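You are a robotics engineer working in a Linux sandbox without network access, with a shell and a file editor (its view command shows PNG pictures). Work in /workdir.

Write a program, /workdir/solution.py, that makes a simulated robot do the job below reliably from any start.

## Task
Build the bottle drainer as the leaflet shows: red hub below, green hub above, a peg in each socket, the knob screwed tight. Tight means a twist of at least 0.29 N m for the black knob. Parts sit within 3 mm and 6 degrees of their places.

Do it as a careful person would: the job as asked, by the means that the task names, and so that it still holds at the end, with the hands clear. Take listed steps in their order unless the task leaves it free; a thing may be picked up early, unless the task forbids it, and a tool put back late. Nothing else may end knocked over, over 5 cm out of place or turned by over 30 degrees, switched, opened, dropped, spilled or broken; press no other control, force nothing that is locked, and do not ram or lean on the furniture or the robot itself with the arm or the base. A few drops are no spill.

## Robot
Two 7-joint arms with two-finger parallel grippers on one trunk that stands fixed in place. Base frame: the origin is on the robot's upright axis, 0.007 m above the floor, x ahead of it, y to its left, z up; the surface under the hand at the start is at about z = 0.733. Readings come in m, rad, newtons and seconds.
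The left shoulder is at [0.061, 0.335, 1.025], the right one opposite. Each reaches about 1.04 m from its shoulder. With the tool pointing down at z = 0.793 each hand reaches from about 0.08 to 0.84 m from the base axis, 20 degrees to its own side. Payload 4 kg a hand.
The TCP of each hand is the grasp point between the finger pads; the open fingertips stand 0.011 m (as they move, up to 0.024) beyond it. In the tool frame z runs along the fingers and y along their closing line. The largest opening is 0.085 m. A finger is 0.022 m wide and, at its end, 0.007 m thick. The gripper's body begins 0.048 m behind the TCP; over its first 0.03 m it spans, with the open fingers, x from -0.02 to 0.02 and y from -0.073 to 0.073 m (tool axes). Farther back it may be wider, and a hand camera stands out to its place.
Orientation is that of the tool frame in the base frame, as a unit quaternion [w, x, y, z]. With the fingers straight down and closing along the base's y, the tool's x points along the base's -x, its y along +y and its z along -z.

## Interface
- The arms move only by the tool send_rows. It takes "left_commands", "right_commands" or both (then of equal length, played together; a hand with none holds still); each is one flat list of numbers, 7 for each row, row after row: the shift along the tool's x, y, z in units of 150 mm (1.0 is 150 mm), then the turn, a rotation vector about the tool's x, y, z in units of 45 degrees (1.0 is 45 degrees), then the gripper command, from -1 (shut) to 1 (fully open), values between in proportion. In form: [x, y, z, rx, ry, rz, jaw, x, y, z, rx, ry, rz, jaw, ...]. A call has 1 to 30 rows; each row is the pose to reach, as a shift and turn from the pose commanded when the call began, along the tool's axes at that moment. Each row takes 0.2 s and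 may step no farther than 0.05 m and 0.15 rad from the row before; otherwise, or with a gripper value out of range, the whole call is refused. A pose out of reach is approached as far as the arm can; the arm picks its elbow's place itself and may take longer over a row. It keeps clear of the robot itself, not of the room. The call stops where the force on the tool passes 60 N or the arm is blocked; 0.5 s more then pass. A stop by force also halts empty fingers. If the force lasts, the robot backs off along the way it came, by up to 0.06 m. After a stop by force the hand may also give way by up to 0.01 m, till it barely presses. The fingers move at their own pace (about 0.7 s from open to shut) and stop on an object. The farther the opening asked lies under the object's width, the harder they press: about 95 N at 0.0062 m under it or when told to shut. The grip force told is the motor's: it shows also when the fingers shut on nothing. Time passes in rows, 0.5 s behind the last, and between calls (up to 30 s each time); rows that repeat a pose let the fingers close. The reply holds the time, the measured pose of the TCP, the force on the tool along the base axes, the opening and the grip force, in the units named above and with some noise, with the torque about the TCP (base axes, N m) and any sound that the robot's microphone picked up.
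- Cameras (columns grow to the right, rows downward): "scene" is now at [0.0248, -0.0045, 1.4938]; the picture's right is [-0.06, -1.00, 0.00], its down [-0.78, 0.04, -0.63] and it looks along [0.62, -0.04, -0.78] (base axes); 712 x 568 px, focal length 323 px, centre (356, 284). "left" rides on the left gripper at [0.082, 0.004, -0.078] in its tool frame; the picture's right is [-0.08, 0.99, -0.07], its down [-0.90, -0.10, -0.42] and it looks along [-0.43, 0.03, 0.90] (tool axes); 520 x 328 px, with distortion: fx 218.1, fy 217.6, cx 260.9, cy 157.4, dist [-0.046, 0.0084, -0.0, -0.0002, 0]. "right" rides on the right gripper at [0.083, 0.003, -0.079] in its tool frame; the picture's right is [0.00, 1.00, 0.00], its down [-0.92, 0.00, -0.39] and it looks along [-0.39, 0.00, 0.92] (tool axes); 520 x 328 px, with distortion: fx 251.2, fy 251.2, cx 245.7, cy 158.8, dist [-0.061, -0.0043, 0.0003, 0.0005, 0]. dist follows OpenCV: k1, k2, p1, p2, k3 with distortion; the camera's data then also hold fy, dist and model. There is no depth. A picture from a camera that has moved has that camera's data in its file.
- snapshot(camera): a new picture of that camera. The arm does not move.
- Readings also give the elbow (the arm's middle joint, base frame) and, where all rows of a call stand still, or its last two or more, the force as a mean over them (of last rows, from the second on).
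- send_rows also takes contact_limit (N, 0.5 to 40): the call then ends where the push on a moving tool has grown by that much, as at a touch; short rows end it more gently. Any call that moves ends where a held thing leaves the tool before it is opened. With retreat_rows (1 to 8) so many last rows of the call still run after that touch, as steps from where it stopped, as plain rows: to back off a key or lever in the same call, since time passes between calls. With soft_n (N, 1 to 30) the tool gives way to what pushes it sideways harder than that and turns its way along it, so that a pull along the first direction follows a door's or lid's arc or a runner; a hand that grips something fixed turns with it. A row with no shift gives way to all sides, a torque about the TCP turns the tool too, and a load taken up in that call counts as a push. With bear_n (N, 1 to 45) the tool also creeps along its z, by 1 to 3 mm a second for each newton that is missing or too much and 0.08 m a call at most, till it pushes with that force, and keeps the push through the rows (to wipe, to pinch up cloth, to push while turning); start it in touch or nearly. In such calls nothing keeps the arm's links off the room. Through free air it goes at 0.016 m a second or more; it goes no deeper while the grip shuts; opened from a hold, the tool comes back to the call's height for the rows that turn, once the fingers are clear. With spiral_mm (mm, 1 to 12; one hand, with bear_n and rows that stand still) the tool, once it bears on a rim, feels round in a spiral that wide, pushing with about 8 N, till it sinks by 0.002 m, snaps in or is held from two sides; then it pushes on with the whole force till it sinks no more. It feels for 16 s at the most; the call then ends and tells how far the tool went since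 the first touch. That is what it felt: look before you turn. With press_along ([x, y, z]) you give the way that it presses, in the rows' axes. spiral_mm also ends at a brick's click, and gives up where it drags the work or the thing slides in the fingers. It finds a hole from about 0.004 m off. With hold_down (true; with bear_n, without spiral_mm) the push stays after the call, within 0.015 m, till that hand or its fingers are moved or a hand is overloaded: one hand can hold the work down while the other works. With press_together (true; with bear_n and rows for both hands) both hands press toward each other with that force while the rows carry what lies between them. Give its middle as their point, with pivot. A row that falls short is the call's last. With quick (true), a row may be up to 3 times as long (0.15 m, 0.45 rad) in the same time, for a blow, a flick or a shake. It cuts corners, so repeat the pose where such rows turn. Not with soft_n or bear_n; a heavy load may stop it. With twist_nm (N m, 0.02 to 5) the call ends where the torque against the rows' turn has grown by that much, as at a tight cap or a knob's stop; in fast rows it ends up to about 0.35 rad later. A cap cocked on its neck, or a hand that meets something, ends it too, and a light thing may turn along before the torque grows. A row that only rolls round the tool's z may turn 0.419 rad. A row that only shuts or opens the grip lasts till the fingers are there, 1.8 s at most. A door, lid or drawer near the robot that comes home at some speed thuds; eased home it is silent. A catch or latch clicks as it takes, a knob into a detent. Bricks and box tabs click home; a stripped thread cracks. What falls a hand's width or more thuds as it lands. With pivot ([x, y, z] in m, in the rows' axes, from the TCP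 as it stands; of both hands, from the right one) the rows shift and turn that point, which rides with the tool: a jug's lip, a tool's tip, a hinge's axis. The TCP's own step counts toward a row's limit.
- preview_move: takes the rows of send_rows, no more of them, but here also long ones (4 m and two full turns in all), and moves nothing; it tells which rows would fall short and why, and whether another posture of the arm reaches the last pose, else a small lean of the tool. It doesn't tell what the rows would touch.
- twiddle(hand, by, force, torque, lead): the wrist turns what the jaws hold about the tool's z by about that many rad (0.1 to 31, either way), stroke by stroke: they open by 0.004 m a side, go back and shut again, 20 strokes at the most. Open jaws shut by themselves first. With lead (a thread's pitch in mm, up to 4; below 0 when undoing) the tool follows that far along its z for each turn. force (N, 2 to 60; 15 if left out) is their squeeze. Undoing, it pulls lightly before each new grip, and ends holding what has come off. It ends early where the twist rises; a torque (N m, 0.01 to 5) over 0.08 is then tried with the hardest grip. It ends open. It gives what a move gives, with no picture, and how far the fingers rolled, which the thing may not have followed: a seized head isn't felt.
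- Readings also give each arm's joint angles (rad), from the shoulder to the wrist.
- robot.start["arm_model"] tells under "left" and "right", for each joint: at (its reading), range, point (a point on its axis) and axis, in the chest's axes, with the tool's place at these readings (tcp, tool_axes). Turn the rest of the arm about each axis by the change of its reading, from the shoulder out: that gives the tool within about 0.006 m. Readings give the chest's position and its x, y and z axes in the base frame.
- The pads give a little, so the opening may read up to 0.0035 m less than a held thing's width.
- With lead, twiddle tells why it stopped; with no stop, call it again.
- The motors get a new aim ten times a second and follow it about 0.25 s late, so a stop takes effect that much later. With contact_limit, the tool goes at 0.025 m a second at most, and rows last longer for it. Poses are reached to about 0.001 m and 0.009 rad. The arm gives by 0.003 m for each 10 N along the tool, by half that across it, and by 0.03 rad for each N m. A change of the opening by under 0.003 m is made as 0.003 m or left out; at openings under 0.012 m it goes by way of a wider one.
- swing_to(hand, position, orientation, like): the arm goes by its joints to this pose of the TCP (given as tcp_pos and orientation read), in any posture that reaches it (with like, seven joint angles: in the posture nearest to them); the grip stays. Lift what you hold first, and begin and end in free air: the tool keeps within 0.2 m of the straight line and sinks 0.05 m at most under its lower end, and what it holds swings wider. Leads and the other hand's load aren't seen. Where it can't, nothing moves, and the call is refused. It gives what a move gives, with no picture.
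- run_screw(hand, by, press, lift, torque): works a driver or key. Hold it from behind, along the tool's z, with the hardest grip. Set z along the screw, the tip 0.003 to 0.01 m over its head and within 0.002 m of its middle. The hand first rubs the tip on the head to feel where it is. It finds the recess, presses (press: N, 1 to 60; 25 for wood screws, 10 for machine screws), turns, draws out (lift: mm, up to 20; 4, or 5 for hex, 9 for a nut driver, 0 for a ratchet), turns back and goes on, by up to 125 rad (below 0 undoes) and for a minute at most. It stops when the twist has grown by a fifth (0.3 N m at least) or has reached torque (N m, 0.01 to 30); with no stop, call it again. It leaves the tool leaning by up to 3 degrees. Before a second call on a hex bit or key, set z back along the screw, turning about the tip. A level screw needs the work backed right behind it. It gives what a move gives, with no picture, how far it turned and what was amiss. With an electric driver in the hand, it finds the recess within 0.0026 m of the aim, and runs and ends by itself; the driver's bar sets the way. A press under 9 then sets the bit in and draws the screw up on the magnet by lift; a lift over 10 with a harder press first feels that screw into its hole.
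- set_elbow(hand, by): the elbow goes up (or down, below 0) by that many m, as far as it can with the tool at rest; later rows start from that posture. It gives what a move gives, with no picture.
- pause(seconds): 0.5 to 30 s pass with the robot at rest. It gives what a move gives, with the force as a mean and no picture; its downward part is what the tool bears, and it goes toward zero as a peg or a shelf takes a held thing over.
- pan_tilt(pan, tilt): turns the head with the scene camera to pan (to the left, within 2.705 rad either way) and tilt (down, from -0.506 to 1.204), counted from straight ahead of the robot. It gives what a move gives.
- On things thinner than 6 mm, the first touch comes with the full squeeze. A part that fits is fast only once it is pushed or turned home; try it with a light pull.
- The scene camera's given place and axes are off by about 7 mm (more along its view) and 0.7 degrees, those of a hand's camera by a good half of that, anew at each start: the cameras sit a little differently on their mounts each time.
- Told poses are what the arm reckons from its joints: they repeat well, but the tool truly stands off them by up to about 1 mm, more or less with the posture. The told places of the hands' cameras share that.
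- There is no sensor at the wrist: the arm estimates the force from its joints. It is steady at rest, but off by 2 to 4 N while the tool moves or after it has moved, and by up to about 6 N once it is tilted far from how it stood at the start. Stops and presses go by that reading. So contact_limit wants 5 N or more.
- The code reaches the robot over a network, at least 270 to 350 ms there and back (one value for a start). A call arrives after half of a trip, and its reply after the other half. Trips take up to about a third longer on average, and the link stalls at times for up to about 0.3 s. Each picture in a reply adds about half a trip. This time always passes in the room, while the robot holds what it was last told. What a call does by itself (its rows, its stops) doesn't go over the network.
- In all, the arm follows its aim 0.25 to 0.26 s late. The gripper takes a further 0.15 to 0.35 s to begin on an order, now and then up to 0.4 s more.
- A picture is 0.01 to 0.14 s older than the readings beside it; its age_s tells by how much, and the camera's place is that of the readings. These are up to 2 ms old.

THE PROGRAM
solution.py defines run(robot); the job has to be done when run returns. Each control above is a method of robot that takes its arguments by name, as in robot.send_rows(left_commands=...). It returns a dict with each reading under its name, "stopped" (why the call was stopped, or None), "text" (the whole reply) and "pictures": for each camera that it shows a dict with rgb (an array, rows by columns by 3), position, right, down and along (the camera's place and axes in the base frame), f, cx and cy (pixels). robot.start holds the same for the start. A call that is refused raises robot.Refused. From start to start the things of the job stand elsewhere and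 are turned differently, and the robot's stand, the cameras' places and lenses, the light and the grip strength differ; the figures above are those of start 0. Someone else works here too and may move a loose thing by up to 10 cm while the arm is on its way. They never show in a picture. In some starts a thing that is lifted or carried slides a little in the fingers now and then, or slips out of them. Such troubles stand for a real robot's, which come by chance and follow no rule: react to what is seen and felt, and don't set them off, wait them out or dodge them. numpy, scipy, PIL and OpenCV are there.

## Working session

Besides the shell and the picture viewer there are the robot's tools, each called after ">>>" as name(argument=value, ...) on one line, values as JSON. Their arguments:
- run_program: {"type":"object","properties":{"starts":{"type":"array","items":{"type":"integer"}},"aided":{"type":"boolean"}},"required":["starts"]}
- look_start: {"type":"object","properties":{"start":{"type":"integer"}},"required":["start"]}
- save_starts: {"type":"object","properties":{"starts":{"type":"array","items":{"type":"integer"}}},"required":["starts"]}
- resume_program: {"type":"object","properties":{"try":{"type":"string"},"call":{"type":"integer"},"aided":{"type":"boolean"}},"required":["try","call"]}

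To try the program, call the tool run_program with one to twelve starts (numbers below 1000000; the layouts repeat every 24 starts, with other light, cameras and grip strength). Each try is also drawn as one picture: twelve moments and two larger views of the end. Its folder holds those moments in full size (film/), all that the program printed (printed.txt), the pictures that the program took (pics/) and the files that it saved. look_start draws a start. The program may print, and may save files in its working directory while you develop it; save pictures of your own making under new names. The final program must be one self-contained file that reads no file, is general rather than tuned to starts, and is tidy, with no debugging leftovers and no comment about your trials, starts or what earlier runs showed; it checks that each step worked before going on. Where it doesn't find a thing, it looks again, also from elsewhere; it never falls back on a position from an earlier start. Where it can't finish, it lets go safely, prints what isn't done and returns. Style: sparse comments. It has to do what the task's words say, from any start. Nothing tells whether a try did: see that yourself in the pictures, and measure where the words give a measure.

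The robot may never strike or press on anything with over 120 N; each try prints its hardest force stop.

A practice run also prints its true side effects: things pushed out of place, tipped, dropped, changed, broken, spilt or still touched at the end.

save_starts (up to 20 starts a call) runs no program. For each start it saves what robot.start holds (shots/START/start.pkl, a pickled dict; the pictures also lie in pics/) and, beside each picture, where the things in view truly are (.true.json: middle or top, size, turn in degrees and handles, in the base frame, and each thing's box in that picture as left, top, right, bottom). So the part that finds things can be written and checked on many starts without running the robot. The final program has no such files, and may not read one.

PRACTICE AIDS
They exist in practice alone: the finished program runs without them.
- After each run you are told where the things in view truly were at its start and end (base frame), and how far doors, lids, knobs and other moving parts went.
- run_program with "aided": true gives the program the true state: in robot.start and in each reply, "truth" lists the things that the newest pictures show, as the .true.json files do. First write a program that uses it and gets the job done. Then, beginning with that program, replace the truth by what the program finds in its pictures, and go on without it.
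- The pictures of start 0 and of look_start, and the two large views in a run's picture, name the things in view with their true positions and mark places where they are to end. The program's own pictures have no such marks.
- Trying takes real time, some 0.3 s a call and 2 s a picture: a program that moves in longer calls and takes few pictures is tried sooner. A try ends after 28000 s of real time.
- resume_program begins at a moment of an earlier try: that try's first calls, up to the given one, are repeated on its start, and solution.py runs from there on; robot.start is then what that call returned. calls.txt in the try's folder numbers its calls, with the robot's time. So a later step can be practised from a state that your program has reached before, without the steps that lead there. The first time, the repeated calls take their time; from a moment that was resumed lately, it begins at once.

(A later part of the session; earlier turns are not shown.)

```bash
cd /workdir && cat src/50_planning.py src/60_arms.py
```

```text
# ---------------------------------------------------------------- reach and clearance

UPPER_ARM, FOREARM, HAND_LENGTH, ELBOW_OUT = 0.4207, 0.3143, 0.3095, rad(20)
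JOINT_SIGNS = {"left": np.array([-1, 1, 1, 1, 1, 1, 1]), "right": np.array([1, 1, -1, 1, -1, 1, -1])}
WIDE_OPEN, STAND_OFF = 0.085, 0.065
BLOCKED = 100.0


def attitude(lean, roll):
    """The tool rolled about the vertical and then leant by a level rotation vector."""
    return rot(lean) @ about(UP, roll) @ DOWN


def to_node(p, R):
    """A pose as place, lean and roll, in which routes run straight."""
    lean = turn_onto(-UP, R[:, 2])
    level = rot(-lean) @ R
    return np.array([*p, *lean[:2], np.arctan2(-level[1, 0], -level[0, 0])])


def from_nodes(nodes):
    return nodes[:, :3], attitude(nodes[:, 3:6] * [1, 1, 0], nodes[:, 5])


def ramp(value, easy, limit):
    return np.maximum((value - easy) / (limit - easy), 0)


def penalty(share):
    """Cost of using up that share of a margin."""
    return share ** 2 + BLOCKED * share * (share > 1)


class Posture:
    """The arm's likely posture for an array of tool poses, with the elbow up and a little outward."""

    def __init__(self, shoulder, P, R):
        self.shoulder, self.wrist = shoulder, P - HAND_LENGTH * R[..., 2]
        self.span, forward = norm(self.wrist - shoulder, axis=-1), unit(self.wrist - shoulder)
        left = unit(np.cross(UP, forward))
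        out = np.cos(ELBOW_OUT) * np.cross(forward, left) + np.sin(ELBOW_OUT) * np.sign(shoulder[1]) * left
        along = ((self.span ** 2 + UPPER_ARM ** 2 - FOREARM ** 2) / (2 * self.span))[..., None]
        self.upper = along * forward + np.sqrt(np.maximum(UPPER_ARM ** 2 - along ** 2, 0)) * out
        self.fore, self.hinge = unit(self.wrist - shoulder - self.upper), np.cross(out, forward)
        W = np.stack([np.cross(self.hinge, self.fore), self.hinge, self.fore], -2) @ R * [-1, -1, 1]
        self.bend = np.arccos(np.clip(W[..., 2, 2], -1, 1))
        self.swing = np.arctan2(W[..., 1, 2], W[..., 0, 2])
        self.spin = wrap(np.arctan2(W[..., 1, 0] - W[..., 0, 1], W[..., 0, 0] + W[..., 1, 1]) - self.swing)

    def unwind(self, swing, spin):
        """Makes the wrist joints continuous along the last axis, beginning near the given ones."""
        roll, own = np.unwrap(self.swing + self.spin), np.unwrap(self.swing, period=np.pi)
        roll += 2 * np.pi * np.round((swing + spin - roll[..., :1]) / (2 * np.pi))
        self.swing = own + np.pi * np.round((swing - own[..., :1]) / np.pi)
        self.spin = roll - self.swing

    def strain(self):
        """How much of the margin to each of the arm's limits is used up."""
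        from_trunk = np.minimum(norm((self.wrist - self.shoulder)[..., :2], axis=-1), norm(self.wrist[..., :2], axis=-1))
        return np.array([ramp(self.span, 0.66, 0.725), ramp(self.span, 0.34, 0.26), ramp(from_trunk, 0.28, 0.17),
                         ramp(self.bend, 1.7, 1.99), ramp(self.bend, 0.5, -0.1),
                         ramp(np.abs(self.swing), 1.0, 2.9), ramp(np.abs(self.spin), 2.2, 2.95)])

    def joints(self, hand):
        turn, tip = np.arctan2(self.upper[1], self.upper[0]), angle_between(UP, unit(self.upper))
        x, y, _ = self.hinge @ about(UP, turn) @ about(Y, tip)
        elbow = angle_between(unit(self.upper), self.fore)
        return JOINT_SIGNS[hand] * [turn, tip, np.arctan2(-x, y), elbow, self.swing, self.bend, self.spin]


def hand_spheres(width):
    """The gripper, its camera and the wrist as rows of x, y, z and radius in the tool frame."""
    tip, y = fingertip(width), width / 2
    side = [(x, y + 0.0035, tip - back, 0.004) for x in (-0.007, 0.007) for back in (0.004, 0.014, 0.024, 0.034)]
    side += [(0, y + 0.0035, tip - 0.004, 0.004), (0, y + 0.009, tip - 0.018, 0.008), (0, y + 0.012, tip - 0.032, 0.01),
             (0, y + 0.016, tip - 0.048, 0.015), (0, y + 0.025, tip - 0.06, 0.016), (0, 0.043 + 0.3 * y, -0.064, 0.02),
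             (0.013, 0.018, -0.055, 0.008), (-0.013, 0.018, -0.055, 0.008), (0.056, 0.03, -0.16, 0.024)]
    middle = [(0.013, 0, -0.055, 0.008), (-0.013, 0, -0.055, 0.008), (0, 0, -0.1, 0.04), (0.082, 0, -0.08, 0.014),
              (0.09, 0, -0.1, 0.03), (0.05, 0, -0.125, 0.025)]
    middle += [(0, 0, z, 0.05) for z in np.linspace(-0.145, -HAND_LENGTH, 5)]
    return np.vstack([side, np.array(side) * [1, -1, 1, 1], middle])


def thing_spheres(thing):
    rows = []
    for rod in thing.bulk:
        inset = min(rod.radius / 2, rod.half) * rod.axis
        count = max(int(rod.half / rod.radius) + 1, 2)
        rows += [(*p, 1.1 * rod.radius) for p in np.linspace(rod.a + inset, rod.b - inset, count)]
    return np.array(rows)


class Room:
    """What stands in the way: the table top, the known things and clutter of uncertain size."""

    def __init__(self, table, things, clutter):
        self.table, self.groups = table, [thing.bulk for thing in things] + [[solid] for solid in clutter]
        self.caps = np.array([np.inf] * (1 + len(things)) + [1.0] * len(clutter))[:, None]

    def gaps(self, P, R, spheres, far=0.06):
        """The least gap from the spheres to the table and to each group, at each pose."""
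        centres = (P[..., None, :] + spheres[:, :3] @ np.swapaxes(R, -1, -2)).reshape(-1, 3)
        radii, squares = np.resize(spheres[:, 3], len(centres)), np.einsum("ij,ij->i", centres, centres)
        layers = [(centres[:, 2] - radii - self.table + 0.003).reshape(-1, len(spheres)).min(1)]
        for solids in self.groups:
            middle = np.mean([s.centre for s in solids], 0)
            bound = max(norm(s.centre - middle) + s.bound for s in solids) + far
            near = np.flatnonzero(squares - centres @ (2 * middle) + middle @ middle < (radii + bound) ** 2)
            layer = np.full(len(layers[0]), far)
            if len(near):
                points = centres[near]
                np.minimum.at(layer, near // len(spheres), np.min([s.distance(points) for s in solids], 0) - radii[near])
            layers.append(layer)
        return np.reshape(layers, (-1,) + P.shape[:-1])

    def crowding(self, P, R, spheres, wanted=0.02, least=0.003):
        """Cost of the tightest place along the first axis of P."""
        return np.minimum(penalty(ramp(self.gaps(P, R, spheres).min(1), wanted, least)), self.caps).sum(0)


class Route:
    """A clear way between two poses over two via points, improved by random trial."""

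    KNOTS = np.concatenate([np.arange(12) / 12, 1 + np.arange(24) / 24, 2 + np.arange(13) / 12])
    BLEND = np.array([np.maximum(1 - np.abs(k - np.arange(4)), 0) for k in KNOTS])

    def __init__(self, room, spheres, shoulder, wrist, start, goal, rng):
        self.room, self.spheres, self.shoulder, self.wrist = room, spheres, shoulder, wrist
        a, b = to_node(*start), to_node(*goal)
        b[5] = a[5] + wrap(b[5] - a[5])
        ends = [b + [0, 0, 0, 0, 0, 2 * np.pi * k] for k in (0, 1, -1)]
        rises = np.outer([0, 0.04, 0.08, 0.14, 0.2], [0, 0, 1, 0, 0, 0])
        tries = np.array([[a, (a + t * (end - a) + rise) * lean, (end - t * (end - a) + rise) * lean, end]
                          for end in ends for rise in rises for t in (0.05, 0.3)
                          for lean in (1, [1, 1, 1, 0.3, 0.3, 1])])
        for rounds in range(14):
            costs, wrists = self.rate(tries)
            order = np.argsort(costs)
            self.cost, self.end_wrist, self.nodes = costs[order[0]], wrists[order[0]], self.BLEND @ tries[order[0]]
            if self.clear and (rounds >= 3 or self.cost < 1):
                break
            tries = np.tile(tries[order[:6]], (8, 1, 1))
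            size = rng.choice([0.15, 0.4, 1.0], (42, 1, 1)) * [0.08, 0.08, 0.08, 0.3, 0.3, 0.6]
            tries[6:, 1:3] += rng.normal(size=(42, 2, 6)) * size

    @property
    def clear(self):
        return self.cost < BLOCKED

    def rate(self, tries):
        nodes = self.BLEND @ tries
        P, R = from_nodes(nodes.reshape(-1, 6))
        P, R = P.reshape(len(tries), -1, 3), R.reshape(len(tries), -1, 3, 3)
        gone = np.cumsum(norm(np.diff(nodes, axis=1, prepend=nodes[:, :1]) * [1, 1, 1, 0.2, 0.2, 0.08], axis=2), 1)
        posture = Posture(self.shoulder, P, R)
        posture.unwind(*self.wrist)
        strain = posture.strain()
        strain /= np.maximum(strain[..., :1] + 0.03, 1)
        gaps = self.room.gaps(P, R, self.spheres)
        least = np.minimum(gaps[..., :1] + 0.1 * gone, gaps[..., -1:] + 0.1 * (gone[:, -1:] - gone)) - 0.002
        least = np.minimum(least, 0.015)
        shares = np.vstack([strain, ramp(gaps, least + 0.025, least)])
        worst = shares.max(2)
        cost = gone[:, -1] + 2 * (shares ** 2).mean(2).sum(0) + BLOCKED * (worst * (worst > 1)).sum(0)
        return cost, np.column_stack([posture.swing[:, -1], posture.spin[:, -1]])

    def poses(self, step, turn):
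        """The route cut into rows no longer than that."""
        P, R = from_nodes(self.nodes)
        turns = norm(rotvec(R[1:] @ R[:-1].transpose(0, 2, 1)), axis=1)
        time = np.cumsum([0, *np.maximum(norm(np.diff(P, axis=0), axis=1) / step, turns / turn) + 1e-9])
        ticks = np.linspace(0, time[-1], int(time[-1]) + 2)[1:]
        return from_nodes(np.column_stack([np.interp(ticks, time, column) for column in self.nodes.T]))


class Grips:
    """Tool poses in a thing's own frame, each with a cost."""

    def __init__(self, p, R, cost):
        self.p, self.R, self.cost = np.array(p), np.array(R), np.array(cost, float)

    @classmethod
    def on_axis(cls, rows):
        """Rows of height, distance short of the axis, tilt and turn (degrees) and cost."""
        height, short, tilt, turn, cost = np.array(rows, float).T
        R = about(UP, rad(turn)) @ about(Y, -rad(tilt)) @ DOWN
        return cls(np.outer(height, UP) - short[:, None] * R[:, :, 2], R, cost)

    @classmethod
    def holding(cls, held):
        return cls([-held.p @ held.R], [held.R.T], [0])


def grips_for(thing):
    """The grips that suit a part, and the opening with which to come to it."""
    top = thing.shape.height * thing.scale
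    if thing.shape is PEG:
        return Grips.on_axis([(top - 0.02, 0, tilt, 0, ((tilt - 12) / 50) ** 2 + 0.4 * (tilt < -35))
                              for tilt in range(-70, 71, 10)]), 0.03
    if thing.shape is KNOB:
        return Grips.on_axis([(top - 0.008, 0.011, tilt, 22.5, (tilt / 25) ** 2) for tilt in range(-50, 51, 10)]), 0.065
    return Grips.on_axis([(top - 0.018 - abs(tilt) / 25000, 0.006, tilt, turn, ((tilt - 20) / 70) ** 2 + 0.5 * (tilt < 0))
                          for tilt in (-55, -48, -20, 0, 15, 30, 42, 48, 55) for turn in range(0, 60, 12)]), 0.072


class Station:
    """All ways to grip a thing where it is, or is to be; it leaves or comes in a line from travel away."""

    def __init__(self, thing, travel, grips, opening, room, shoulders, period=None):
        self.thing, self.travel = thing, travel
        spins = thing.R @ about(UP, np.arange(0, 6.28, period or thing.shape.period or rad(15)))
        self.P = thing.p + np.einsum("kij,gj->gki", spins, grips.p)
        self.R = spins @ grips.R[:, None]
        back = -STAND_OFF * self.R[..., 2]
        stops = np.array([self.P + d for d in (back, 0, travel, back / 2, back / 4, travel / 3, 2 * travel / 3)])
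        self.cost, self.spin = {}, {}
        for hand, shoulder in shoulders.items():
            posture = Posture(shoulder, stops[:3], self.R)
            torn = (np.ptp(posture.spin, axis=0) > 2) | (np.ptp(posture.swing, axis=0) > 2)
            self.cost[hand] = penalty(posture.strain().max(1)).sum(0) + BLOCKED * torn
            self.spin[hand] = posture.spin[1] + posture.swing[1]
        useful = np.min(list(self.cost.values()), 0) < BLOCKED
        if useful.any():
            crowding = 2 * room.crowding(stops[:, useful], self.R[useful], hand_spheres(opening))
            for cost in self.cost.values():
                cost[useful] += crowding

    def poses(self, grip, spin):
        """Tool poses: stood off, gripping, and with the thing lifted clear."""
        p, R = self.P[grip, spin], self.R[grip, spin]
        return (p - STAND_OFF * R[:, 2], R), (p, R), (p + self.travel, R)


def viewpoints(arm, room, solids, point, distance, unlike):
    """Tool poses from which the hand's camera sees the point, in another way than the given views do."""
    leans, rolls = disc(rad(45), rad(15)), rad(np.arange(0, 360, 20))
    R = attitude(np.repeat(leans, len(rolls), 0), np.tile(rolls, len(leans)))
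    sight = R @ arm.camera.axes @ unit([0, -0.15, 1])
    P = point - distance * sight - R @ arm.camera.eye
    posture = Posture(arm.shoulder, P, R)
    cost = 2 * penalty(posture.strain()).sum(0) + penalty(ramp(room.gaps(P, R, arm.spheres), 0.06, 0.035)).sum(0)
    cost += 0.3 * norm(P - arm.aim[0], axis=1) + 0.05 * np.abs(posture.swing + posture.spin - sum(arm.wrist))
    cost += ramp(angle_between(sight, -UP), rad(40), rad(65)) ** 2 + 3 * hidden(point - distance * sight, point, solids)
    for view in unlike:
        cost += np.exp(-(angle_between(sight, unit(point - view.eye)) / 0.6) ** 2)
        cost += np.exp(-angle_between(R[:, :, 1], view.R[:, 0]) ** 2)
    return [(cost[i], arm, (P[i], R[i])) for i in np.argsort(cost)[:40:5] if cost[i] < BLOCKED]


def transfers(sources, goals, grips, rolls):
    """Cost, hand, grip, source, its spin, goal and its spin for all workable pairs, the cheapest first."""
    found = []
    for (hand, roll), source, goal in product(rolls.items(), sources, goals):
        fetch = source.cost[hand] + 0.05 * np.abs(source.spin[hand] - roll) + grips.cost[:, None]
        turning = 0.08 * np.abs(source.spin[hand][:, :, None] - goal.spin[hand][:, None])
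        for grip, cost in enumerate(fetch[:, :, None] + goal.cost[hand][:, None] + turning):
            first, second = np.unravel_index(cost.argmin(), cost.shape)
            if cost.min() < BLOCKED:
                found.append((cost.min(), hand, grip, source, first, goal, second))
    return sorted(found, key=lambda option: option[0])


# ---------------------------------------------------------------- moving the arms

def thin(poses, count):
    """At most count of the poses, the last among them."""
    return poses[::-1][::-(-len(poses) // count)][::-1]


class Link:
    """The robot with its newest readings and its cameras."""

    def __init__(self, robot):
        self.robot, self.readings = robot, robot.start
        self.cameras = {name: Camera(robot.start, name) for name in ("scene", *HANDS)}

    def move(self, control, **arguments):
        self.readings = getattr(self.robot, control)(**arguments)
        return self.readings

    def look(self, name):
        return View(self.cameras[name], self.robot.snapshot(camera=name)["pictures"][name], self.readings)


class Arm:
    """aim is the pose last commanded, from which rows count; held is a thing in the tool frame."""

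    def __init__(self, link, hand):
        self.link, self.hand, self.camera = link, hand, link.cameras[hand]
        self.shoulder = shoulder_of(link.readings, hand)
        self.aim, self.opening, self.held = self.pose, WIDE_OPEN, None

    def reading(self, name):
        return np.array(self.link.readings[f"{self.hand}_{name}"])

    @property
    def pose(self):
        return tool_pose(self.link.readings, self.hand)

    @property
    def home(self):
        """A pose off to the arm's own side, out of the scene camera's way."""
        bearing = 1.1 * np.sign(self.shoulder[1])
        roll = bearing + np.pi - np.clip(sum(self.wrist), -1.8, 1.8)
        return self.shoulder + 0.49 * heading(bearing) + 0.06 * UP, attitude(np.zeros(3), roll)

    @property
    def load(self):
        return self.held.placed(*self.pose)

    @property
    def wrist(self):
        """Swing and spin of the wrist, as they would be with the elbow in its usual place."""
        joints = self.reading("joint angles") * JOINT_SIGNS[self.hand]
        swing = wrap(Posture(self.shoulder, *self.pose).swing + np.pi * (joints[5] < 0))
        return swing, joints[4] + joints[6] - swing

    @property
    def spheres(self):
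        spheres = hand_spheres(min(float(self.reading("width")), WIDE_OPEN))
        return spheres if self.held is None else np.vstack([spheres, thing_spheres(self.held)])

    def rows(self, P, R):
        p, frame = self.aim
        turns = rotvec(frame.T @ R)
        for last, turn in zip(turns, turns[1:]):
            if norm(turn - 2 * np.pi * unit(turn) - last) < norm(turn - last):
                turn -= 2 * np.pi * unit(turn)
        jaw = np.full(len(P), np.clip(2 * self.opening / WIDE_OPEN - 1, -1, 1))
        return {self.hand + "_commands": np.column_stack([(P - p) @ frame / 0.15, turns / rad(45), jaw]).ravel().tolist()}

    def can_follow(self, poses, onward=()):
        P, R = map(np.array, zip(*thin(poses, 30 - len(onward)), *onward))
        try:
            reply = self.link.robot.preview_move(**self.rows(P, R))
        except self.link.robot.Refused:
            return False
        return not any("fall short" in key for key in reply)

    def follow(self, P, R, **options):
        """Plays the poses; tells whether they ran to their end."""
        for part in np.array_split(np.arange(len(P)), -(-len(P) // 30)):
            reply = self.link.move("send_rows", **self.rows(P[part], R[part]), **options)
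            (p, frame), last = self.pose, part[-1]
            lag, twist = p - P[last], rotvec(frame @ R[last].T)
            if reply["stopped"] or any("out of reach" in key for key in reply):
                self.aim = p, frame
                return False
            share = 1.0 if "bear_n" in options or norm(lag) > 0.01 or norm(twist) > 0.04 else 0.25
            self.aim = P[last] + share * lag, rot(share * twist) @ R[last]
        return True

    def straight(self, p, R=None, step=0.03, exact=False, **options):
        """A straight move; an exact one makes up for how far the tool now stands off its aim."""
        (start, frame), (origin, measured) = self.aim, self.pose if exact else self.aim
        shift, turn = p - origin, np.zeros(3) if R is None else rotvec(R @ measured.T)
        shares = np.linspace(0, 1, int(max(norm(shift) / step, norm(turn) / 0.12)) + 2)[1:, None]
        return self.follow(start + shares * shift, rot(shares * turn) @ frame, **options)

    def stand(self, count=1, **options):
        return self.follow(*(np.array([part] * count) for part in self.aim), **options)

    def set_jaws(self, opening):
        if opening != self.opening:
            self.opening = opening
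            self.stand()

    def swing(self, p, R):
        """Goes there by the joints, into the usual posture."""
        x, y, z, w = Rotation.from_matrix(R).as_quat().tolist()
        like = Posture(self.shoulder, p, R).joints(self.hand).tolist()
        try:
            self.link.move("swing_to", hand=self.hand, position=p.tolist(), orientation=[w, x, y, z], like=like)
        except self.link.robot.Refused:
            return
        self.aim = self.pose
```

```bash
cd /workdir && cat src/70_job.py
```

```text
# ---------------------------------------------------------------- keeping track of the table

class Snag(Exception):
    """A step didn't work out."""


class Bench:
    """The robot, what it knows of the things before it, and how it moves and looks among them."""

    def __init__(self, robot):
        self.link = Link(robot)
        self.arms = [Arm(self.link, hand) for hand in HANDS]
        self.shoulders = {arm: arm.shoulder for arm in self.arms}
        self.rng = np.random.default_rng(0)
        self.table, self.things, self.parts = 0.74, [], {}
        self.clutter = [Box([0.8, 0, self.table], [0.55, 1.0, 0.15])]

    def room(self, *excluded):
        return Room(self.table, [t for t in self.things if t not in excluded], self.clutter)

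    def solids(self, *excluded):
        things = self.things + [arm.load for arm in self.arms if arm.held not in (None, *excluded)]
        return [solid for thing in things if thing not in excluded for solid in thing.solids]

    def family(self, thing):
        return [thing] + [t for child in self.things if child.seat and child.seat.host is thing
                          for t in self.family(child)]

    def shift(self, thing, found):
        """Gives the thing a new pose and takes along all that sits on it."""
        for part in reversed(self.family(thing)):
            part.take_pose(part.seen_from(thing.p, thing.R).placed(found.p, found.R))

    def route(self, arm, goal):
        return Route(self.room(), arm.spheres, arm.shoulder, arm.wrist, arm.aim, goal, self.rng)

    def travel(self, arm, goal, onward=()):
        """Goes to the goal if there is a clear way to it and the arm can go on from there."""
        route = self.route(arm, goal)
        P, R = route.poses(0.04, 0.14)
        if not route.clear or not arm.can_follow([*zip(P, R)], onward):
            return False
        return arm.follow(P, R)

    def park(self, arm):
        for _ in range(3):
            if norm(arm.pose[0] - arm.home[0]) < 0.02:
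                break
            if not self.travel(arm, arm.home):
                route = self.route(arm, (arm.home[0], arm.home[1]))
                if route.clear:
                    arm.follow(*route.poses(0.03, 0.1))
        if min(arm.reading("joint angles")[[1, 5]]) < 0:
            arm.swing(*arm.home)

    def make_way(self, working=None):
        for arm in self.arms:
            if arm is not working:
                self.park(arm)

    def look_at(self, point, distance, unlike=(), arms=None, through=()):
        options = [option for arm in arms or self.arms
                   for option in viewpoints(arm, self.room(), self.solids(*through), point, distance, unlike)]
        for _, arm, pose in sorted(options, key=lambda option: option[0]):
            self.make_way(arm)
            if self.travel(arm, pose):
                return self.link.look(arm.hand)
        raise Snag("no hand gets to a place to look from")

    def find_base(self):
        pan, tilt = self.link.readings["head pan, tilt"]
        for turn in (0, 0.35, -0.35):
            if turn:
                self.link.move("pan_tilt", pan=pan + turn, tilt=tilt)
            scene = self.link.look("scene")
            for p, _ in spots(scene, "red", self.table + 0.02, 0.09, 0.135, [], 3):
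                guess = Thing("base", BASE, p - 0.02 * UP, np.eye(3), 0.97)
                base = settle(guess, [scene], [], 0.02, 0, STANDING * [1, 1, 10, 1, 1, 1])
                if agreement(base, [scene], [])[0] > 0.45:
                    return scene, base
        raise Snag("the base isn't to be seen")

    def survey(self):
        """Finds the base, calibrates the cameras on it, then finds the other things."""
        start = self.link.readings
        for hand in HANDS:
            seat_camera(View(self.link.cameras[hand], start["pictures"][hand], start))
        self.make_way()
        scene, rough = self.find_base()
        self.things, views = [rough, find_leaflet(rough, [scene], rough.solids)], []
        for arm in self.arms:
            own, beside = [], rough.p + [0, 0.09 * np.sign(arm.shoulder[1]), 0.06]
            for point, distance in [(beside, 0.34)] * 3 + [(rough.p + 0.13 * UP, 0.2)]:
                own.append(self.look_at(point, distance, own, [arm], [rough]))
            views += own

        guesses = [Thing("base", BASE, [*rough.p[:2], self.table + rise], np.eye(3), scale)
                   for rise in np.linspace(-0.018, 0.018, 7) for scale in (0.92, 0.97, 1.02)]
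        base = best_shift(guesses, views, [], disc(0.045, 0.004), 3)[1]
        calibrate(views, [base], (6, 5, 4, 3))
        base = post_yaw(base, views, [])
        sights = [unit(thing.point(TRAY_RIM * UP) - scene.eye) for thing in (rough, base)]
        scene.camera.fix[3:] += turn_onto(*sights) @ scene.R
        views.insert(0, scene)
        calibrate(views, [base], (3, 2, 1.5))
        if min(agreement(base, [view], [])[0] for view in views[1:]) < LIKELY:
            raise Snag("the pictures of the base don't agree")

        self.table, self.parts = base.p[2], {"base": base}
        self.things = [base, find_leaflet(base, [scene], base.solids)]
        found, missing = {base: base}, []
        for name, shape in [("block", BLOCK), ("block", BLOCK), ("red hub", RED_HUB), ("green hub", GREEN_HUB),
                            ("knob", KNOB)]:
            parts = new_family(Thing(name, shape, base.p, np.eye(3), base.scale))
            self.parts[name] = parts[0]
            score, whole = search(group(parts), views, self.table, self.solids())
            if score > LIKELY:
                self.things += parts
                self.shift(parts[0], whole)
                found[parts[0]] = whole
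            else:
                missing.append(parts)
        calibrate(views, list(found.values()), (3, 2, 1.5, 1.5))
        for thing, whole in found.items():
            self.shift(thing, whole)
            for part in self.family(thing):
                part.scale = base.scale
        self.table = base.p[2]
        self.things[1].take_pose(refine(self.things[1], views, self.solids(self.things[1]), STANDING, reaches=(5, 3, 2)))
        self.clutter = clutter(scene, self.table, [solid for thing in self.things for solid in thing.bulk])
        for parts in missing:
            raise Snag("missing " + parts[0].name)

    def track(self, thing, views):
        """Fits a thing, with all that it stands with, to new pictures; tells whether it is about where it was."""
        parts = self.family(thing.root)
        whole, solids = group(parts), self.solids(*parts)
        fit = refine(whole, views, solids, SETTLED)
        score = agreement(fit, views, solids)[0]
        if score < SURE:
            moved = settle(whole, views, solids, 0.02, rad(10))
            score, fit = max((score + 0.05, fit), (agreement(moved, views, solids)[0], moved), key=lambda pair: pair[0])
        if score > LIKELY:
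            self.shift(parts[0], fit)
        return score > LIKELY


def new_family(thing):
    """The thing, and the pegs that a block comes with."""
    parts = [thing]
    for hole in BLOCK_HOLES if thing.shape is BLOCK else []:
        seat = Seat(thing, hole, np.eye(3), 2 * BLOCK_HALF[2] - BLOCK_FLOOR)
        parts.append(seat.holding(Thing("peg", PEG, thing.p, thing.R, thing.scale)))
        parts[-1].seat = seat
    return parts


# ---------------------------------------------------------------- the job

HOVER = 0.022
SETTLED = np.array([0.0015, 0.0015, 0.0003, 0, 0, 0.02])


class Job(Bench):
    def pick(self, things, seats):
        """Takes the part and the grip that suit the seat which is hardest to serve. Gives the arm, part and seat."""
        grips, opening = grips_for(things[0])
        sources = [Station(t, (HOVER + (t.seat.depth if t.seat else 0.015)) * UP, grips, opening, self.room(t),
                           self.shoulders) for t in things]
        rolls = {arm: sum(arm.wrist) for arm in self.arms}
        choices = [(transfers(sources, [self.station(seat, things[0], grips)], grips, rolls), seat) for seat in seats]
        options, seat = max(choices, key=lambda choice: choice[0][0][0] if choice[0] else -1)
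        for _, arm, grip, source, first, goal, second in options[:25]:
            thing, (before, at, lifted), (_, home, above) = source.thing, source.poses(grip, first), goal.poses(grip, second)
            self.make_way(arm)
            arm.set_jaws(opening)
            posture = Posture(arm.shoulder, *lifted)
            spheres = np.vstack([arm.spheres, thing_spheres(thing.seen_from(*at))])
            carry = Route(self.room(thing), spheres, arm.shoulder, (posture.swing, posture.spin), lifted, above, self.rng)
            if carry.clear and self.travel(arm, before, [at, lifted, *thin([*zip(*carry.poses(0.04, 0.14))], 12), home]):
                self.grasp(arm, thing, thing.seen_from(*at), source.travel)
                return arm, thing, seat
        raise Snag(f"no way found to bring the {things[0].name} to its place")

    def station(self, seat, thing, grips):
        goal = seat.holding(thing)
        return Station(goal, (seat.depth + HOVER) * goal.axis, grips, grips_for(thing)[1], self.room(), self.shoulders,
                       seat.period or rad(15))

    def grasp(self, arm, thing, in_hand, lift):
        planned = thing.at(thing.p)
        views = [self.link.look(arm.hand)]
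        if not self.track(thing, views) or norm(thing.p - planned.p) > 0.006:
            raise Snag(f"the {thing.name} isn't where it was")
        R = thing.R @ in_hand.R.T
        p = thing.p - R @ in_hand.p
        arm.straight(p - (STAND_OFF - 0.01) * R[:, 2], R, exact=True)
        if not arm.straight(p, R, 0.01, exact=True, contact_limit=8):
            raise Snag(f"the hand met something on its way to the {thing.name}")
        views.append(self.link.look(arm.hand))
        if not self.track(thing, views):
            raise Snag(f"the {thing.name} isn't between the fingers")
        arm.set_jaws(0.0)
        arm.held = squeezed(thing.seen_from(*arm.pose))
        self.things.remove(thing)
        thing.seat = None
        self.check_grip(arm)
        arm.straight(arm.aim[0] + lift, step=0.012)
        self.check_grip(arm)
        self.check_hold(arm, self.link.look(arm.hand))

    def check_grip(self, arm):
        if arm.reading("width") < 0.006:
            raise Snag(f"the {arm.held.name} has slipped from the fingers")

    def check_hold(self, arm, view):
        """Measures how the part sits in the fingers now."""
        solids, (p, R) = self.solids(arm.held), view.tool
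        fit = refine(arm.held.placed(p, R), [view], solids, [0.001, 0.0003, 0.001, 0.006, 0.01, 0.006], R, p)
        arm.held = fit.seen_from(p, R)

    def bring(self, arm, seat):
        station = self.station(seat, arm.held, Grips.holding(arm.held))
        cost = station.cost[arm][0] + 0.08 * np.abs(station.spin[arm][0] - sum(arm.wrist))
        for spin in np.argsort(cost):
            _, home, above = station.poses(0, spin)
            if cost[spin] < BLOCKED and self.travel(arm, above, [home]):
                return
            self.check_grip(arm)
        raise Snag(f"the {arm.held.name} can't be brought to its place in this grip")

    def line_up(self, arm, seat, height):
        """The tool pose that has the held part in line with the seat, that high over its end."""
        goal, load = seat.holding(arm.held), arm.load
        turn = rot(turn_onto(load.axis, goal.axis))
        if seat.period:
            turn = about(goal.axis, wrap(rotvec(goal.R @ (turn @ load.R).T) @ goal.axis, seat.period)) @ turn
        R = turn @ arm.pose[1]
        return goal.p + height * goal.axis - R @ arm.held.p, R

    def height(self, arm, seat):
        goal = seat.holding(arm.held)
        return (arm.load.p - goal.p) @ goal.axis

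    def sight(self, arm, seat):
        view = self.link.look(arm.hand)
        self.check_grip(arm)
        self.check_hold(arm, view)
        if not self.track(seat.host, [view]):
            raise Snag(f"the {seat.host.root.name} isn't where it was")
        if seat.host.seat:
            self.adjust(seat.host, [view], [0.0003, 0.0003, 0.0003, 0.002, 0.002, 0.03])

    def adjust(self, thing, views, sigma):
        self.shift(thing, refine(thing, views, self.solids(thing), sigma, thing.R))

    def insert(self, arm, seat):
        self.bring(arm, seat)
        for attempt in range(3):
            self.sight(arm, seat)
            arm.straight(*self.line_up(arm, seat, seat.depth + 0.008), 0.01, exact=True)
            arm.straight(*self.line_up(arm, seat, seat.depth + 0.004), 0.01, exact=True)
            if self.push_home(arm, seat):
                return
            arm.straight(*self.line_up(arm, seat, seat.depth + HOVER), 0.015, exact=True)
        raise Snag(f"the {arm.held.name} doesn't go in")

    def push_home(self, arm, seat):
        """Lowers the part along the seat till it bears on something; tells whether that is the seat's end."""
        for _ in range(6):
            before = self.height(arm, seat)
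            aim = min(before, 0) - 0.005
            touched = not arm.straight(*self.line_up(arm, seat, aim), 0.01, exact=True, contact_limit=8)
            self.check_grip(arm)
            height = self.height(arm, seat)
            if height < 0.002 and (touched or height > aim + 0.002):
                return True
            if height > before - 0.001:
                break
        return False

    def release(self, arm, thing, seat):
        thing.take_pose(seat.holding(thing))
        arm.set_jaws(grips_for(thing)[1])
        arm.held, thing.seat = None, seat
        self.things.append(thing)
        arm.straight(arm.aim[0] - STAND_OFF * arm.aim[1][:, 2], step=0.015)
        view = self.link.look(arm.hand)
        if thing.shape is PEG:
            thing.nudge(0, rad(2.5) * thing.R[:, 1], thing.point(0.014 * UP))
            self.adjust(thing, [view], [0.0004, 0.0004, 0.001, 0.02, 0.01, 0])
        else:
            self.adjust(thing, [view], [0.0015, 0.0015, 0.002, 0.002, 0.002, 0.05])
        self.track(thing, [view])
        if agreement(thing, [view], self.solids(thing))[0] < LIKELY:
            print(f"the {thing.name} isn't in its place")

    def install(self, things, seats):
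        arm, thing, seat = self.pick(things, seats)
        self.insert(arm, seat)
        if thing.shape is KNOB:
            self.screw(arm)
            seat = Seat(seat.host, POST_TOP * UP, seat.host.R.T @ arm.load.R, 0)
        self.release(arm, thing, seat)
        return seat

    def circling(self, arm, pose, angles):
        """The pose turned clockwise about the knob's axis by each of the angles."""
        (p, R), turns = pose, about(UP, -angles)
        centre = arm.held.placed(p, R).p
        return centre + turns @ (p - centre), turns @ R

    def free_turn(self, arm, way):
        """How far the hand can go round the knob, clockwise (1) or back (-1)."""
        angles = rad(np.arange(0, 330, 5))
        P, R = self.circling(arm, arm.pose, way * angles)
        posture = Posture(arm.shoulder, P, R)
        posture.unwind(*arm.wrist)
        strain = posture.strain()
        gaps = self.room().gaps(P, R, hand_spheres(0.06))
        free = np.all(strain < np.maximum(strain[:, :1] + 0.01, 0.9), 0) & np.all(gaps > np.minimum(gaps[:, :1] - 0.001, 0.004), 0)
        return angles[np.cumprod(free).sum() - 1]

    def twist(self, arm, angle, step, press):
        """Turns the knob while bearing down on it; gives the turn made and whether the twist ended it."""
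        made = 0.0
        for part in np.array_split(np.arange(int(angle / step) + 1), int(angle / step) // 20 + 1):
            before = arm.pose[1]
            angles = np.append([0, 0], np.arange(1, len(part) + 1) * angle / (int(angle / step) + 1))
            ended = not arm.follow(*self.circling(arm, arm.aim, angles), bear_n=press, twist_nm=0.55,
                                   press_along=(-UP @ arm.aim[1]).tolist())
            made -= rotvec(arm.pose[1] @ before.T)[2]
            if ended:
                break
        return made, any(word in (self.link.readings["stopped"] or "") for word in ("twist", "torque"))

    def screw(self, arm):
        turned, start, seated = 0.0, arm.load.p[2], self.parts["base"].point(POST_TOP * UP)[2]
        for _ in range(40):
            made, stiff = self.twist(arm, self.free_turn(arm, 1), 0.14 if turned < 26 else 0.07, 10 if turned < 20 else 25)
            turned += made
            print("turned", round(turned, 1), stiff, round(arm.load.p[2] - seated, 4))
            if stiff:
                print(self.twist(arm, 0.3, 0.03, 25))
                return
            p, R = arm.pose
            p = p + (max(start - THREAD_PITCH * turned / (2 * np.pi), seated) - arm.load.p[2]) * UP
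            arm.set_jaws(0.06)
            back = self.free_turn(arm, -1) // (np.pi / 4) * (np.pi / 4)
            arm.follow(*self.circling(arm, (p, R), np.linspace(0, -back, int(back / 0.14) + 2)))
            arm.straight(*self.circling(arm, (p, R), -back), exact=True)
            arm.set_jaws(0.0)
            self.link.look(arm.hand)

    def build(self):
        self.survey()
        base = self.parts["base"]
        for name, level, bore in (("red hub", BOSS_TOP, RED_BORE), ("green hub", BOSS_TOP + HUB_HEIGHT, GREEN_BORE)):
            hub = self.parts[name]
            self.install([hub], [Seat(base, level * UP, about(UP, -bore), STUD_TOP - level, np.pi / 3)])
            sockets = [Seat(hub, mouth - SOCKET_DEPTH * R[:, 2], R, SOCKET_DEPTH) for mouth, R in map(socket, range(6))]
            while sockets:
                sockets.remove(self.install([t for t in self.things if t.shape is PEG and t.root is not base], sockets))
        self.install([self.parts["knob"]], [Seat(base, (STUD_TOP - KNOB_ENTRY) * UP, np.eye(3), KNOB_ENTRY)])
        self.make_way()


def squeezed(held):
    """Where the closing pads put a part, in the tool frame."""
    held = held.at(held.p)
    pinch = held.p - (held.p @ held.axis) * held.axis
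    held.nudge(-pinch[1] * Y, turn_onto(held.axis, unit(held.axis * [1, 0, 1])), pinch)
    return held


def run(robot):
    Job(robot).build()
```

```bash
cd /workdir && cat dev/debug.py dev/ed.py dev/util.py dev/v1.py dev/t10.py dbg.sh; ls runs; cat dev/p1.py
```

```text
import pickle as _pickle, time as _time, traceback as _tb
np.set_printoptions(precision=4, suppress=True, linewidth=200)
_LOG = []
_OUT = []
def note(*a):
    _OUT.append(' '.join(str(x) for x in a))
class _Spy:
    def __init__(s, robot):
        s._r = robot; s.start = robot.start; s.Refused = robot.Refused; _LOG.append(('start', {}, robot.start)); s.truth = robot.start.get('truth')
    def __getattr__(s, name):
        f = getattr(s._r, name)
        def call(**kw):
            opts = {k: (len(v) // 7 if k.endswith('commands') else (np.round(v, 2).tolist() if isinstance(v, (list, float)) else v)) for k, v in kw.items()}
            try:
                r = f(**kw)
            except s.Refused as e:
                _LOG.append((name, kw, str(e))); note('  #%d' % (len(_LOG) - 1), name, opts, 'REFUSED', e); raise
            _LOG.append((name, kw, r))
            if name == 'snapshot': s.truth = r.get('truth')
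            h = kw.get('hand') or ('left' if 'left_commands' in kw else 'right')
            extra = [l[:330] for l in r['text'].split('\n') if not l.startswith(('time', 'left_', 'right_', 'chest', 'head pan')) and 'joints allow' not in l] if name != 'snapshot' else ''
            if h + '_tcp_pos' in r:
                note('  #%d' % (len(_LOG) - 1), name, opts, 't', r['time'], 'p', r[h + '_tcp_pos'], 'F', r[h + '_ft_force'], 'T', r[h + '_wrist_torque'], 'w', r[h + '_width'], r[h + '_grasp_force'], 'q', np.round(r[h + '_joint angles'], 1).tolist(), extra or '')
            else:
                note('  #%d' % (len(_LOG) - 1), name, opts, extra)
            return r
        return call
_run = run
def run(robot):
    global _SPY
    t0 = _time.time(); c0 = _time.process_time(); _SPY = _Spy(robot)
    try:
        _run(_SPY)
    except Exception:
        note(_tb.format_exc()); print(_tb.format_exc()[-900:])
    finally:
        if not globals().get('REPLAY'):
            _pickle.dump(_LOG, open('log.pkl', 'wb')); open('debug.txt', 'w').write('\n'.join(_OUT) + '\n')
        print('calls', len(_LOG), 'real', round(_time.time() - t0), 'cpu', round(_time.process_time() - c0))

_NAMES = {'base': ('drainer base', 30), 'red hub': ('red hub', 0), 'green hub': ('green hub', 30), 'knob': ('black knob', 0), 'peg': ('white peg', 0)}
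def _err(t):
    T = [x for x in (_SPY.truth or []) if x['name'] == _NAMES.get(t.name, [0])[0]]
    if not T: return '%s at %s tilt %.1f' % (t.name, np.round(t.middle, 4), np.degrees(angle_between(t.axis, UP)))
    x = min(T, key=lambda x: norm(x['centre'] - t.middle)); s = '%s err %s tilt %.1f/%s' % (t.name, np.round(1e3 * (t.middle - x['centre']), 1), np.degrees(angle_between(t.axis, UP)), x['tilt'])
    if t.shape.period: s += ' dyaw %.1f' % np.degrees(wrap(np.arctan2(t.R[1, 0], t.R[0, 0]) - rad(x['yaw'] + _NAMES[t.name][1]), t.shape.period))
    return s
def _hook(cls, name, after, before=lambda *a, **k: None):
    if not hasattr(cls, name): return
    f = getattr(cls, name)
    def g(*a, **k):
        b = before(*a, **k); r = f(*a, **k); after(r, b, *a, **k); return r
    setattr(cls, name, g)
def _d(a, b): return 'd %s r %s' % (np.round(1e3 * (a.p - b.p), 1), np.round(np.degrees(rotvec(a.R @ b.R.T)), 1))
def _ag(t, v, s): return 'ag %.2f vis %.2f' % agreement(t, v, s)
_hook(Bench, 'track', lambda r, b, s, t, v, *a: note('TRACK', t.root.name, r, _ag(group(s.family(t.root)), v, s.solids(*s.family(t.root))), _d(t.root, b), '|', _err(t)), lambda s, t, v, *a: t.root.at(t.root.p))
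_hook(Job, 'adjust', lambda r, b, s, t, v, *a: note('ADJUST', _ag(t, v, s.solids(t)), _d(t, b), '|', _err(t)), lambda s, t, v, *a: t.at(t.p))
_hook(Job, 'check_hold', lambda r, b, s, arm, v: note('HOLD phi %.0f' % np.degrees(np.arctan2(-arm.held.axis[0], -arm.held.axis[2])), _ag(arm.load, [v], s.solids(arm.held)), _d(arm.held, b), '|', _err(arm.load)), lambda s, arm, v: arm.held)
_hook(Job, 'insert', lambda r, b, s, arm, seat: note('INSERTED', arm.held.name, 'h %.1f' % (1e3 * s.height(arm, seat))))
_hook(Job, 'grasp', lambda *a: None, lambda s, arm, t, *a: note('GRASP', t.name, arm.hand))
_hook(Bench, 'route', lambda r, *a: r.clear or note('ROUTE blocked', round(r.cost, 1)))
_hook(Bench, 'survey', lambda r, b, s: [note('SURVEY', _err(t)) for t in s.things if t.name in ('base', 'red hub', 'green hub', 'knob')] + [note('CLUTTER', [np.round(c.centre[:2], 2).tolist() for c in s.clutter])])
_search = search
def search(m, *a):
    r = _search(m, *a); note('SEARCH', m.name, '%.2f' % r[0], r[1] and _err(r[1])); return r
_hook(Snag, '__init__', lambda r, b, s, *a: note('SNAG', a[0]))
import glob
def find(a):
    fs=[f for f in glob.glob('/workdir/src/*.py')+['/workdir/dev/debug.py'] if a in open(f).read()]
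    assert len(fs)==1,(a,fs); s=open(fs[0]).read(); assert s.count(a)==1,(a,s.count(a)); return fs[0],s
def sub(a,b):
    f,s=find(a); open(f,'w').write(s.replace(a,b))
def between(a,b,new):
    f,s=find(a); i=s.index(a); j=s.index(b,i+1) if b else len(s); open(f,'w').write(s[:i]+new+s[j:])
import pickle, json, sys, time
from sol import *
np.set_printoptions(precision=4,suppress=True,linewidth=170)
FULL_BLOCK=group(new_family(Thing("block",BLOCK,[0,0,0],np.eye(3),1.))).shape
def start(i):
    s=pickle.load(open(f'/workdir/shots/{i}/start.pkl','rb')); s['truth']=json.load(open(f'/workdir/shots/{i}/pics/000_scene.true.json'))['things']; return s
def true_things(T):
    b=[t for t in T if t['name']=='drainer base'][0]; z=b['centre'][2]-b['size'][2]/2; z=(z+b['foot_top_z'][0])/2; s=(b['size'][0]/.216+b['size'][2]/.211+b['size'][1]/.2106)/3; out={}
    for t in T:
        for n,sh,off in(('drainer base',BASE,30),('red hub',RED_HUB,0),('green hub',GREEN_HUB,30),('black knob',KNOB,0)):
            if t['name']==n: out[n]=Thing(n,sh,[*t['centre'][:2],z],about(UP,rad(t['yaw']+off)),s)
    P=np.array([t['centre'] for t in T if 'peg' in t['name']])
    if len(P)==12:
        for k in (0,1):
            Q=P[6*k:6*k+6]; d=Q[2]+Q[5]-Q[0]-Q[3]; out['block%d'%k]=Thing('block',FULL_BLOCK,[*Q.mean(0)[:2],z],about(UP,np.arctan2(d[1],d[0])),s)
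    return out
def overlay(v,things,s=2,solids=(),gamma=.7,masked=True):
    im=cv2.resize(v.rgb[...,::-1],None,fx=s,fy=s,interpolation=cv2.INTER_CUBIC); im=(255*(im/255.)**gamma).astype(np.uint8)
    for t in things:
        oth=[x for o in things if o is not t and o.name!='fingers' for x in o.solids]+list(solids)
        _,uv,n=v.contour(t,oth,masked and t.name!='fingers'); sup=v.support(uv,n,1.)
        for p,w in zip(uv,sup): cv2.circle(im,tuple(np.round((p+.5)*s-.5).astype(int).tolist()),1 if s>1 else 0,(255,255,0) if w>.5 else (255,0,255),-1)
    return im
def tile(ims,cols,out='/workdir/view/a.png'):
    ims=list(ims)
    while len(ims)%cols: ims.append(ims[0]*0)
    cv2.imwrite(out,np.vstack([np.hstack(ims[i:i+cols]) for i in range(0,len(ims),cols)]))
def cams(s): return {c:Camera(s,c) for c in('scene','left','right')}
def mkview(C,r,name=None,readings=None):
    name=name or list(r['pictures'])[0]; return View(C[name],r['pictures'][name],readings or r.get('last',r))
def load(run):
    return pickle.load(open(f'/workdir/runs/{run}/log.pkl','rb'))
def log_views(L,C):
    out={}; last=L[0][2]
    for i,(n,kw,r) in enumerate(L):
        if n=='snapshot': out[i]=View(C[kw['camera']],r['pictures'][kw['camera']],last); out[i].truth=r.get('truth')
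        elif isinstance(r,dict) and 'left_tcp_pos' in r: last=r
    return out
from util import *
L=pickle.load(open(f'../runs/{sys.argv[1]}/log.pkl','rb'))
ims=[]; sel=[int(x) for x in sys.argv[2:]]
for i,(n,kw,r) in enumerate(L):
    if n=='snapshot' and (not sel or i in sel):
        im=cv2.resize(np.ascontiguousarray(np.asarray(r['pictures'][kw['camera']]['rgb'],np.uint8)[...,::-1]),(520,328)); cv2.putText(im,str(i),(5,20),0,.6,(0,255,255),2); ims.append(im)
tile(ims[:12],min(3,len(ims)))
from util import *
ims=[]
for run in sys.argv[1:]:
    L=load(run); S=L[0][2]; C=cams(S); V=log_views(L,C); scene=list(V.values())[0]; T=true_things(scene.truth); b=T['drainer base']
    th=list(T.values())+[find_leaflet(b,[scene],b.solids)]
    im=overlay(scene,[],1)
    for c in clutter(scene,b.p[2],[s for t in th for s in t.bulk]): cv2.circle(im,tuple(scene.project(c.a+.02*UP).astype(int).tolist()),14,(255,255,0),1)
    ims.append(cv2.resize(im[60:440],None,fx=.7,fy=.7,interpolation=cv2.INTER_AREA))
tile(ims,3)
#!/bin/bash
# dbg.sh run [from] [to]
awk -v a=${2:-0} -v b=${3:-99999} '/^  #/{n=substr($1,2)+0} n>=a&&n<=b' /workdir/runs/$1/debug.txt | grep -v "snapshot\|every row is in" | sed -e "s/send_rows //; s/_commands//; s/'//g; s/ T \[[^]]*\]//; s/ t [0-9.]* / /; s/the force on the tool changed by as much as was asked.*/TOUCH/; s/, /,/g" | cut -c1-${W:-230}
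003_start0
004_start0
006_start0
007_start0
008_start0
009_start1
009_start6
010_start1
010_start14
010_start19
010_start23
010_start6
010_start9
011_start17
012_start17
from util import *
import os
def peg_grips(s): return Grips.on_axis([(PEG_LENGTH*s-d,0,t,0,c+((t-12)/60)**2+.4*(t<-35)) for t in range(-70,71,10) for d,c in((.02,0),)])
def hub_grips(s): return Grips.on_axis([(HUB_HEIGHT*s-.012-.006*np.cos(rad(t))-.004*abs(t)/50,.006,t,r,((t-20)/70)**2+.5*(t<0)) for t in (-55,-48,-42,-20,0,15,30,42,48,55) for r in range(0,60,12)])
def knob_grips(s,ts): return Grips.on_axis([(.026*s,.011,t,22.5,(t/30)**2) for t in ts])
def layout(i):
    S=start(i); T=true_things(S['truth']); C=cams(S); v=mkview(C,S,'scene')
    T['leaflet']=find_leaflet(T['drainer base'],[v],T['drainer base'].solids); return S,T
rng=np.random.default_rng(0)
for i in map(int,sys.argv[1:]):
    S,T=layout(i)
    if 'block0' not in T or len(T)<7: print(i,'incomplete',list(T)); continue
    sh={h:shoulder_of(S,h) for h in HANDS}; base=T['drainer base']; s=base.scale; z=base.p[2]
    pegs=[Thing('peg',PEG,T[b].point(h),np.eye(3),s) for b in('block0','block1') for h in BLOCK_HOLES]
    things=[base,T['red hub'],T['green hub'],T['black knob'],T['leaflet']]+[Thing('b',BLOCK,T[b].p,T[b].R,s) for b in('block0','block1')]+pegs
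    room=lambda *ex: Room(z,[t.bulk for t in things if t not in ex])
    out=[]; t0=time.time(); pose={h:(np.array([.28,.8*np.sign(sh[h][1]),1.08]),attitude(np.zeros(3),1.1*np.sign(sh[h][1]))) for h in HANDS}; wr={}
    for h in HANDS: q=Posture(sh[h],*pose[h]); wr[h]=(q.swing,q.spin)
    def do(src,lift,goals,entry,grips,op,period=None):
        so=[Station(t,lift*UP,grips,op,room(t),sh) for t in src]; go=[Station(g,entry*g.axis,grips,op,room(),sh,period) for g in goals]
        opts=[transfers(so,[g],grips,{h:sum(wr[h]) for h in HANDS}) for g in go]
        if not all(opts): out.append('NONE'); opts=[o for o in opts if o]
        if not opts: return src[0],goals[0]
        c,h,g,a,ka,b,kb=max(opts,key=lambda o:o[0][0])[0]
        A,B=a.poses(g,ka),b.poses(g,kb); held=a.thing.at((a.thing.p-A[1][0])@A[1][1],A[1][1].T@a.thing.R)
        r1=Route(room(),hand_spheres(op),sh[h],wr[h],pose[h],A[0],rng); q=Posture(sh[h],*A[2])
        r2=Route(room(a.thing),np.vstack([hand_spheres(op),thing_spheres(held)]),sh[h],(q.swing,q.spin),A[2],B[2],rng); q=Posture(sh[h],*B[0]); wr[h]=(q.swing,q.spin); pose[h]=B[0]
        tilt=np.degrees(np.arctan2(-held.axis[0],-held.axis[2]))
        out.append('%s%+.0f:%.1f'%(h[0],tilt,c)+('' if r1.clear else ' R1!')+('' if r2.clear else ' R2!'))
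        a.thing.take_pose(b.thing); return a.thing,b.thing
    free=list(pegs)
    for n,hh,bore in(('red hub',BOSS_TOP,RED_BORE),('green hub',BOSS_TOP+HUB_HEIGHT,GREEN_BORE)):
        hub=T[n]; goal=hub.at(base.point(hh*UP),base.R@about(UP,-bore)); do([hub],.04,[goal],(STUD_TOP-hh)*s+.02,hub_grips(s),.072); hub.take_pose(goal)
        goals=[Thing('peg',PEG,hub.point(m-SOCKET_DEPTH*f[:,2]),hub.R@f,s) for m,f in map(socket,range(6))]
        while goals:
            a,b=do(free,.05,goals,SOCKET_DEPTH+.025,peg_grips(s),.03); free.remove(a); goals.remove(b)
        out.append('|')
    k=T['black knob']; do([k],.03,[k.at(base.point(.207*UP))],.025,knob_grips(s,(-20,-10,0,10,20)),.065,rad(15))
    print(i,*out,round(time.time()-t0),flush=True)
```

```bash
cd /workdir && ./dbg.sh runs/012_start17 0 110 2>&1 | cut -c1-190 | head -130; ls runs/012_start17; du -sh runs
```

```text
awk: fatal: cannot open file `/workdir/runs/runs/012_start17/debug.txt' for reading: No such file or directory
calls.txt
debug.txt
film
film.png
log.pkl
pics
printed.txt
solution.py
370M	runs
```

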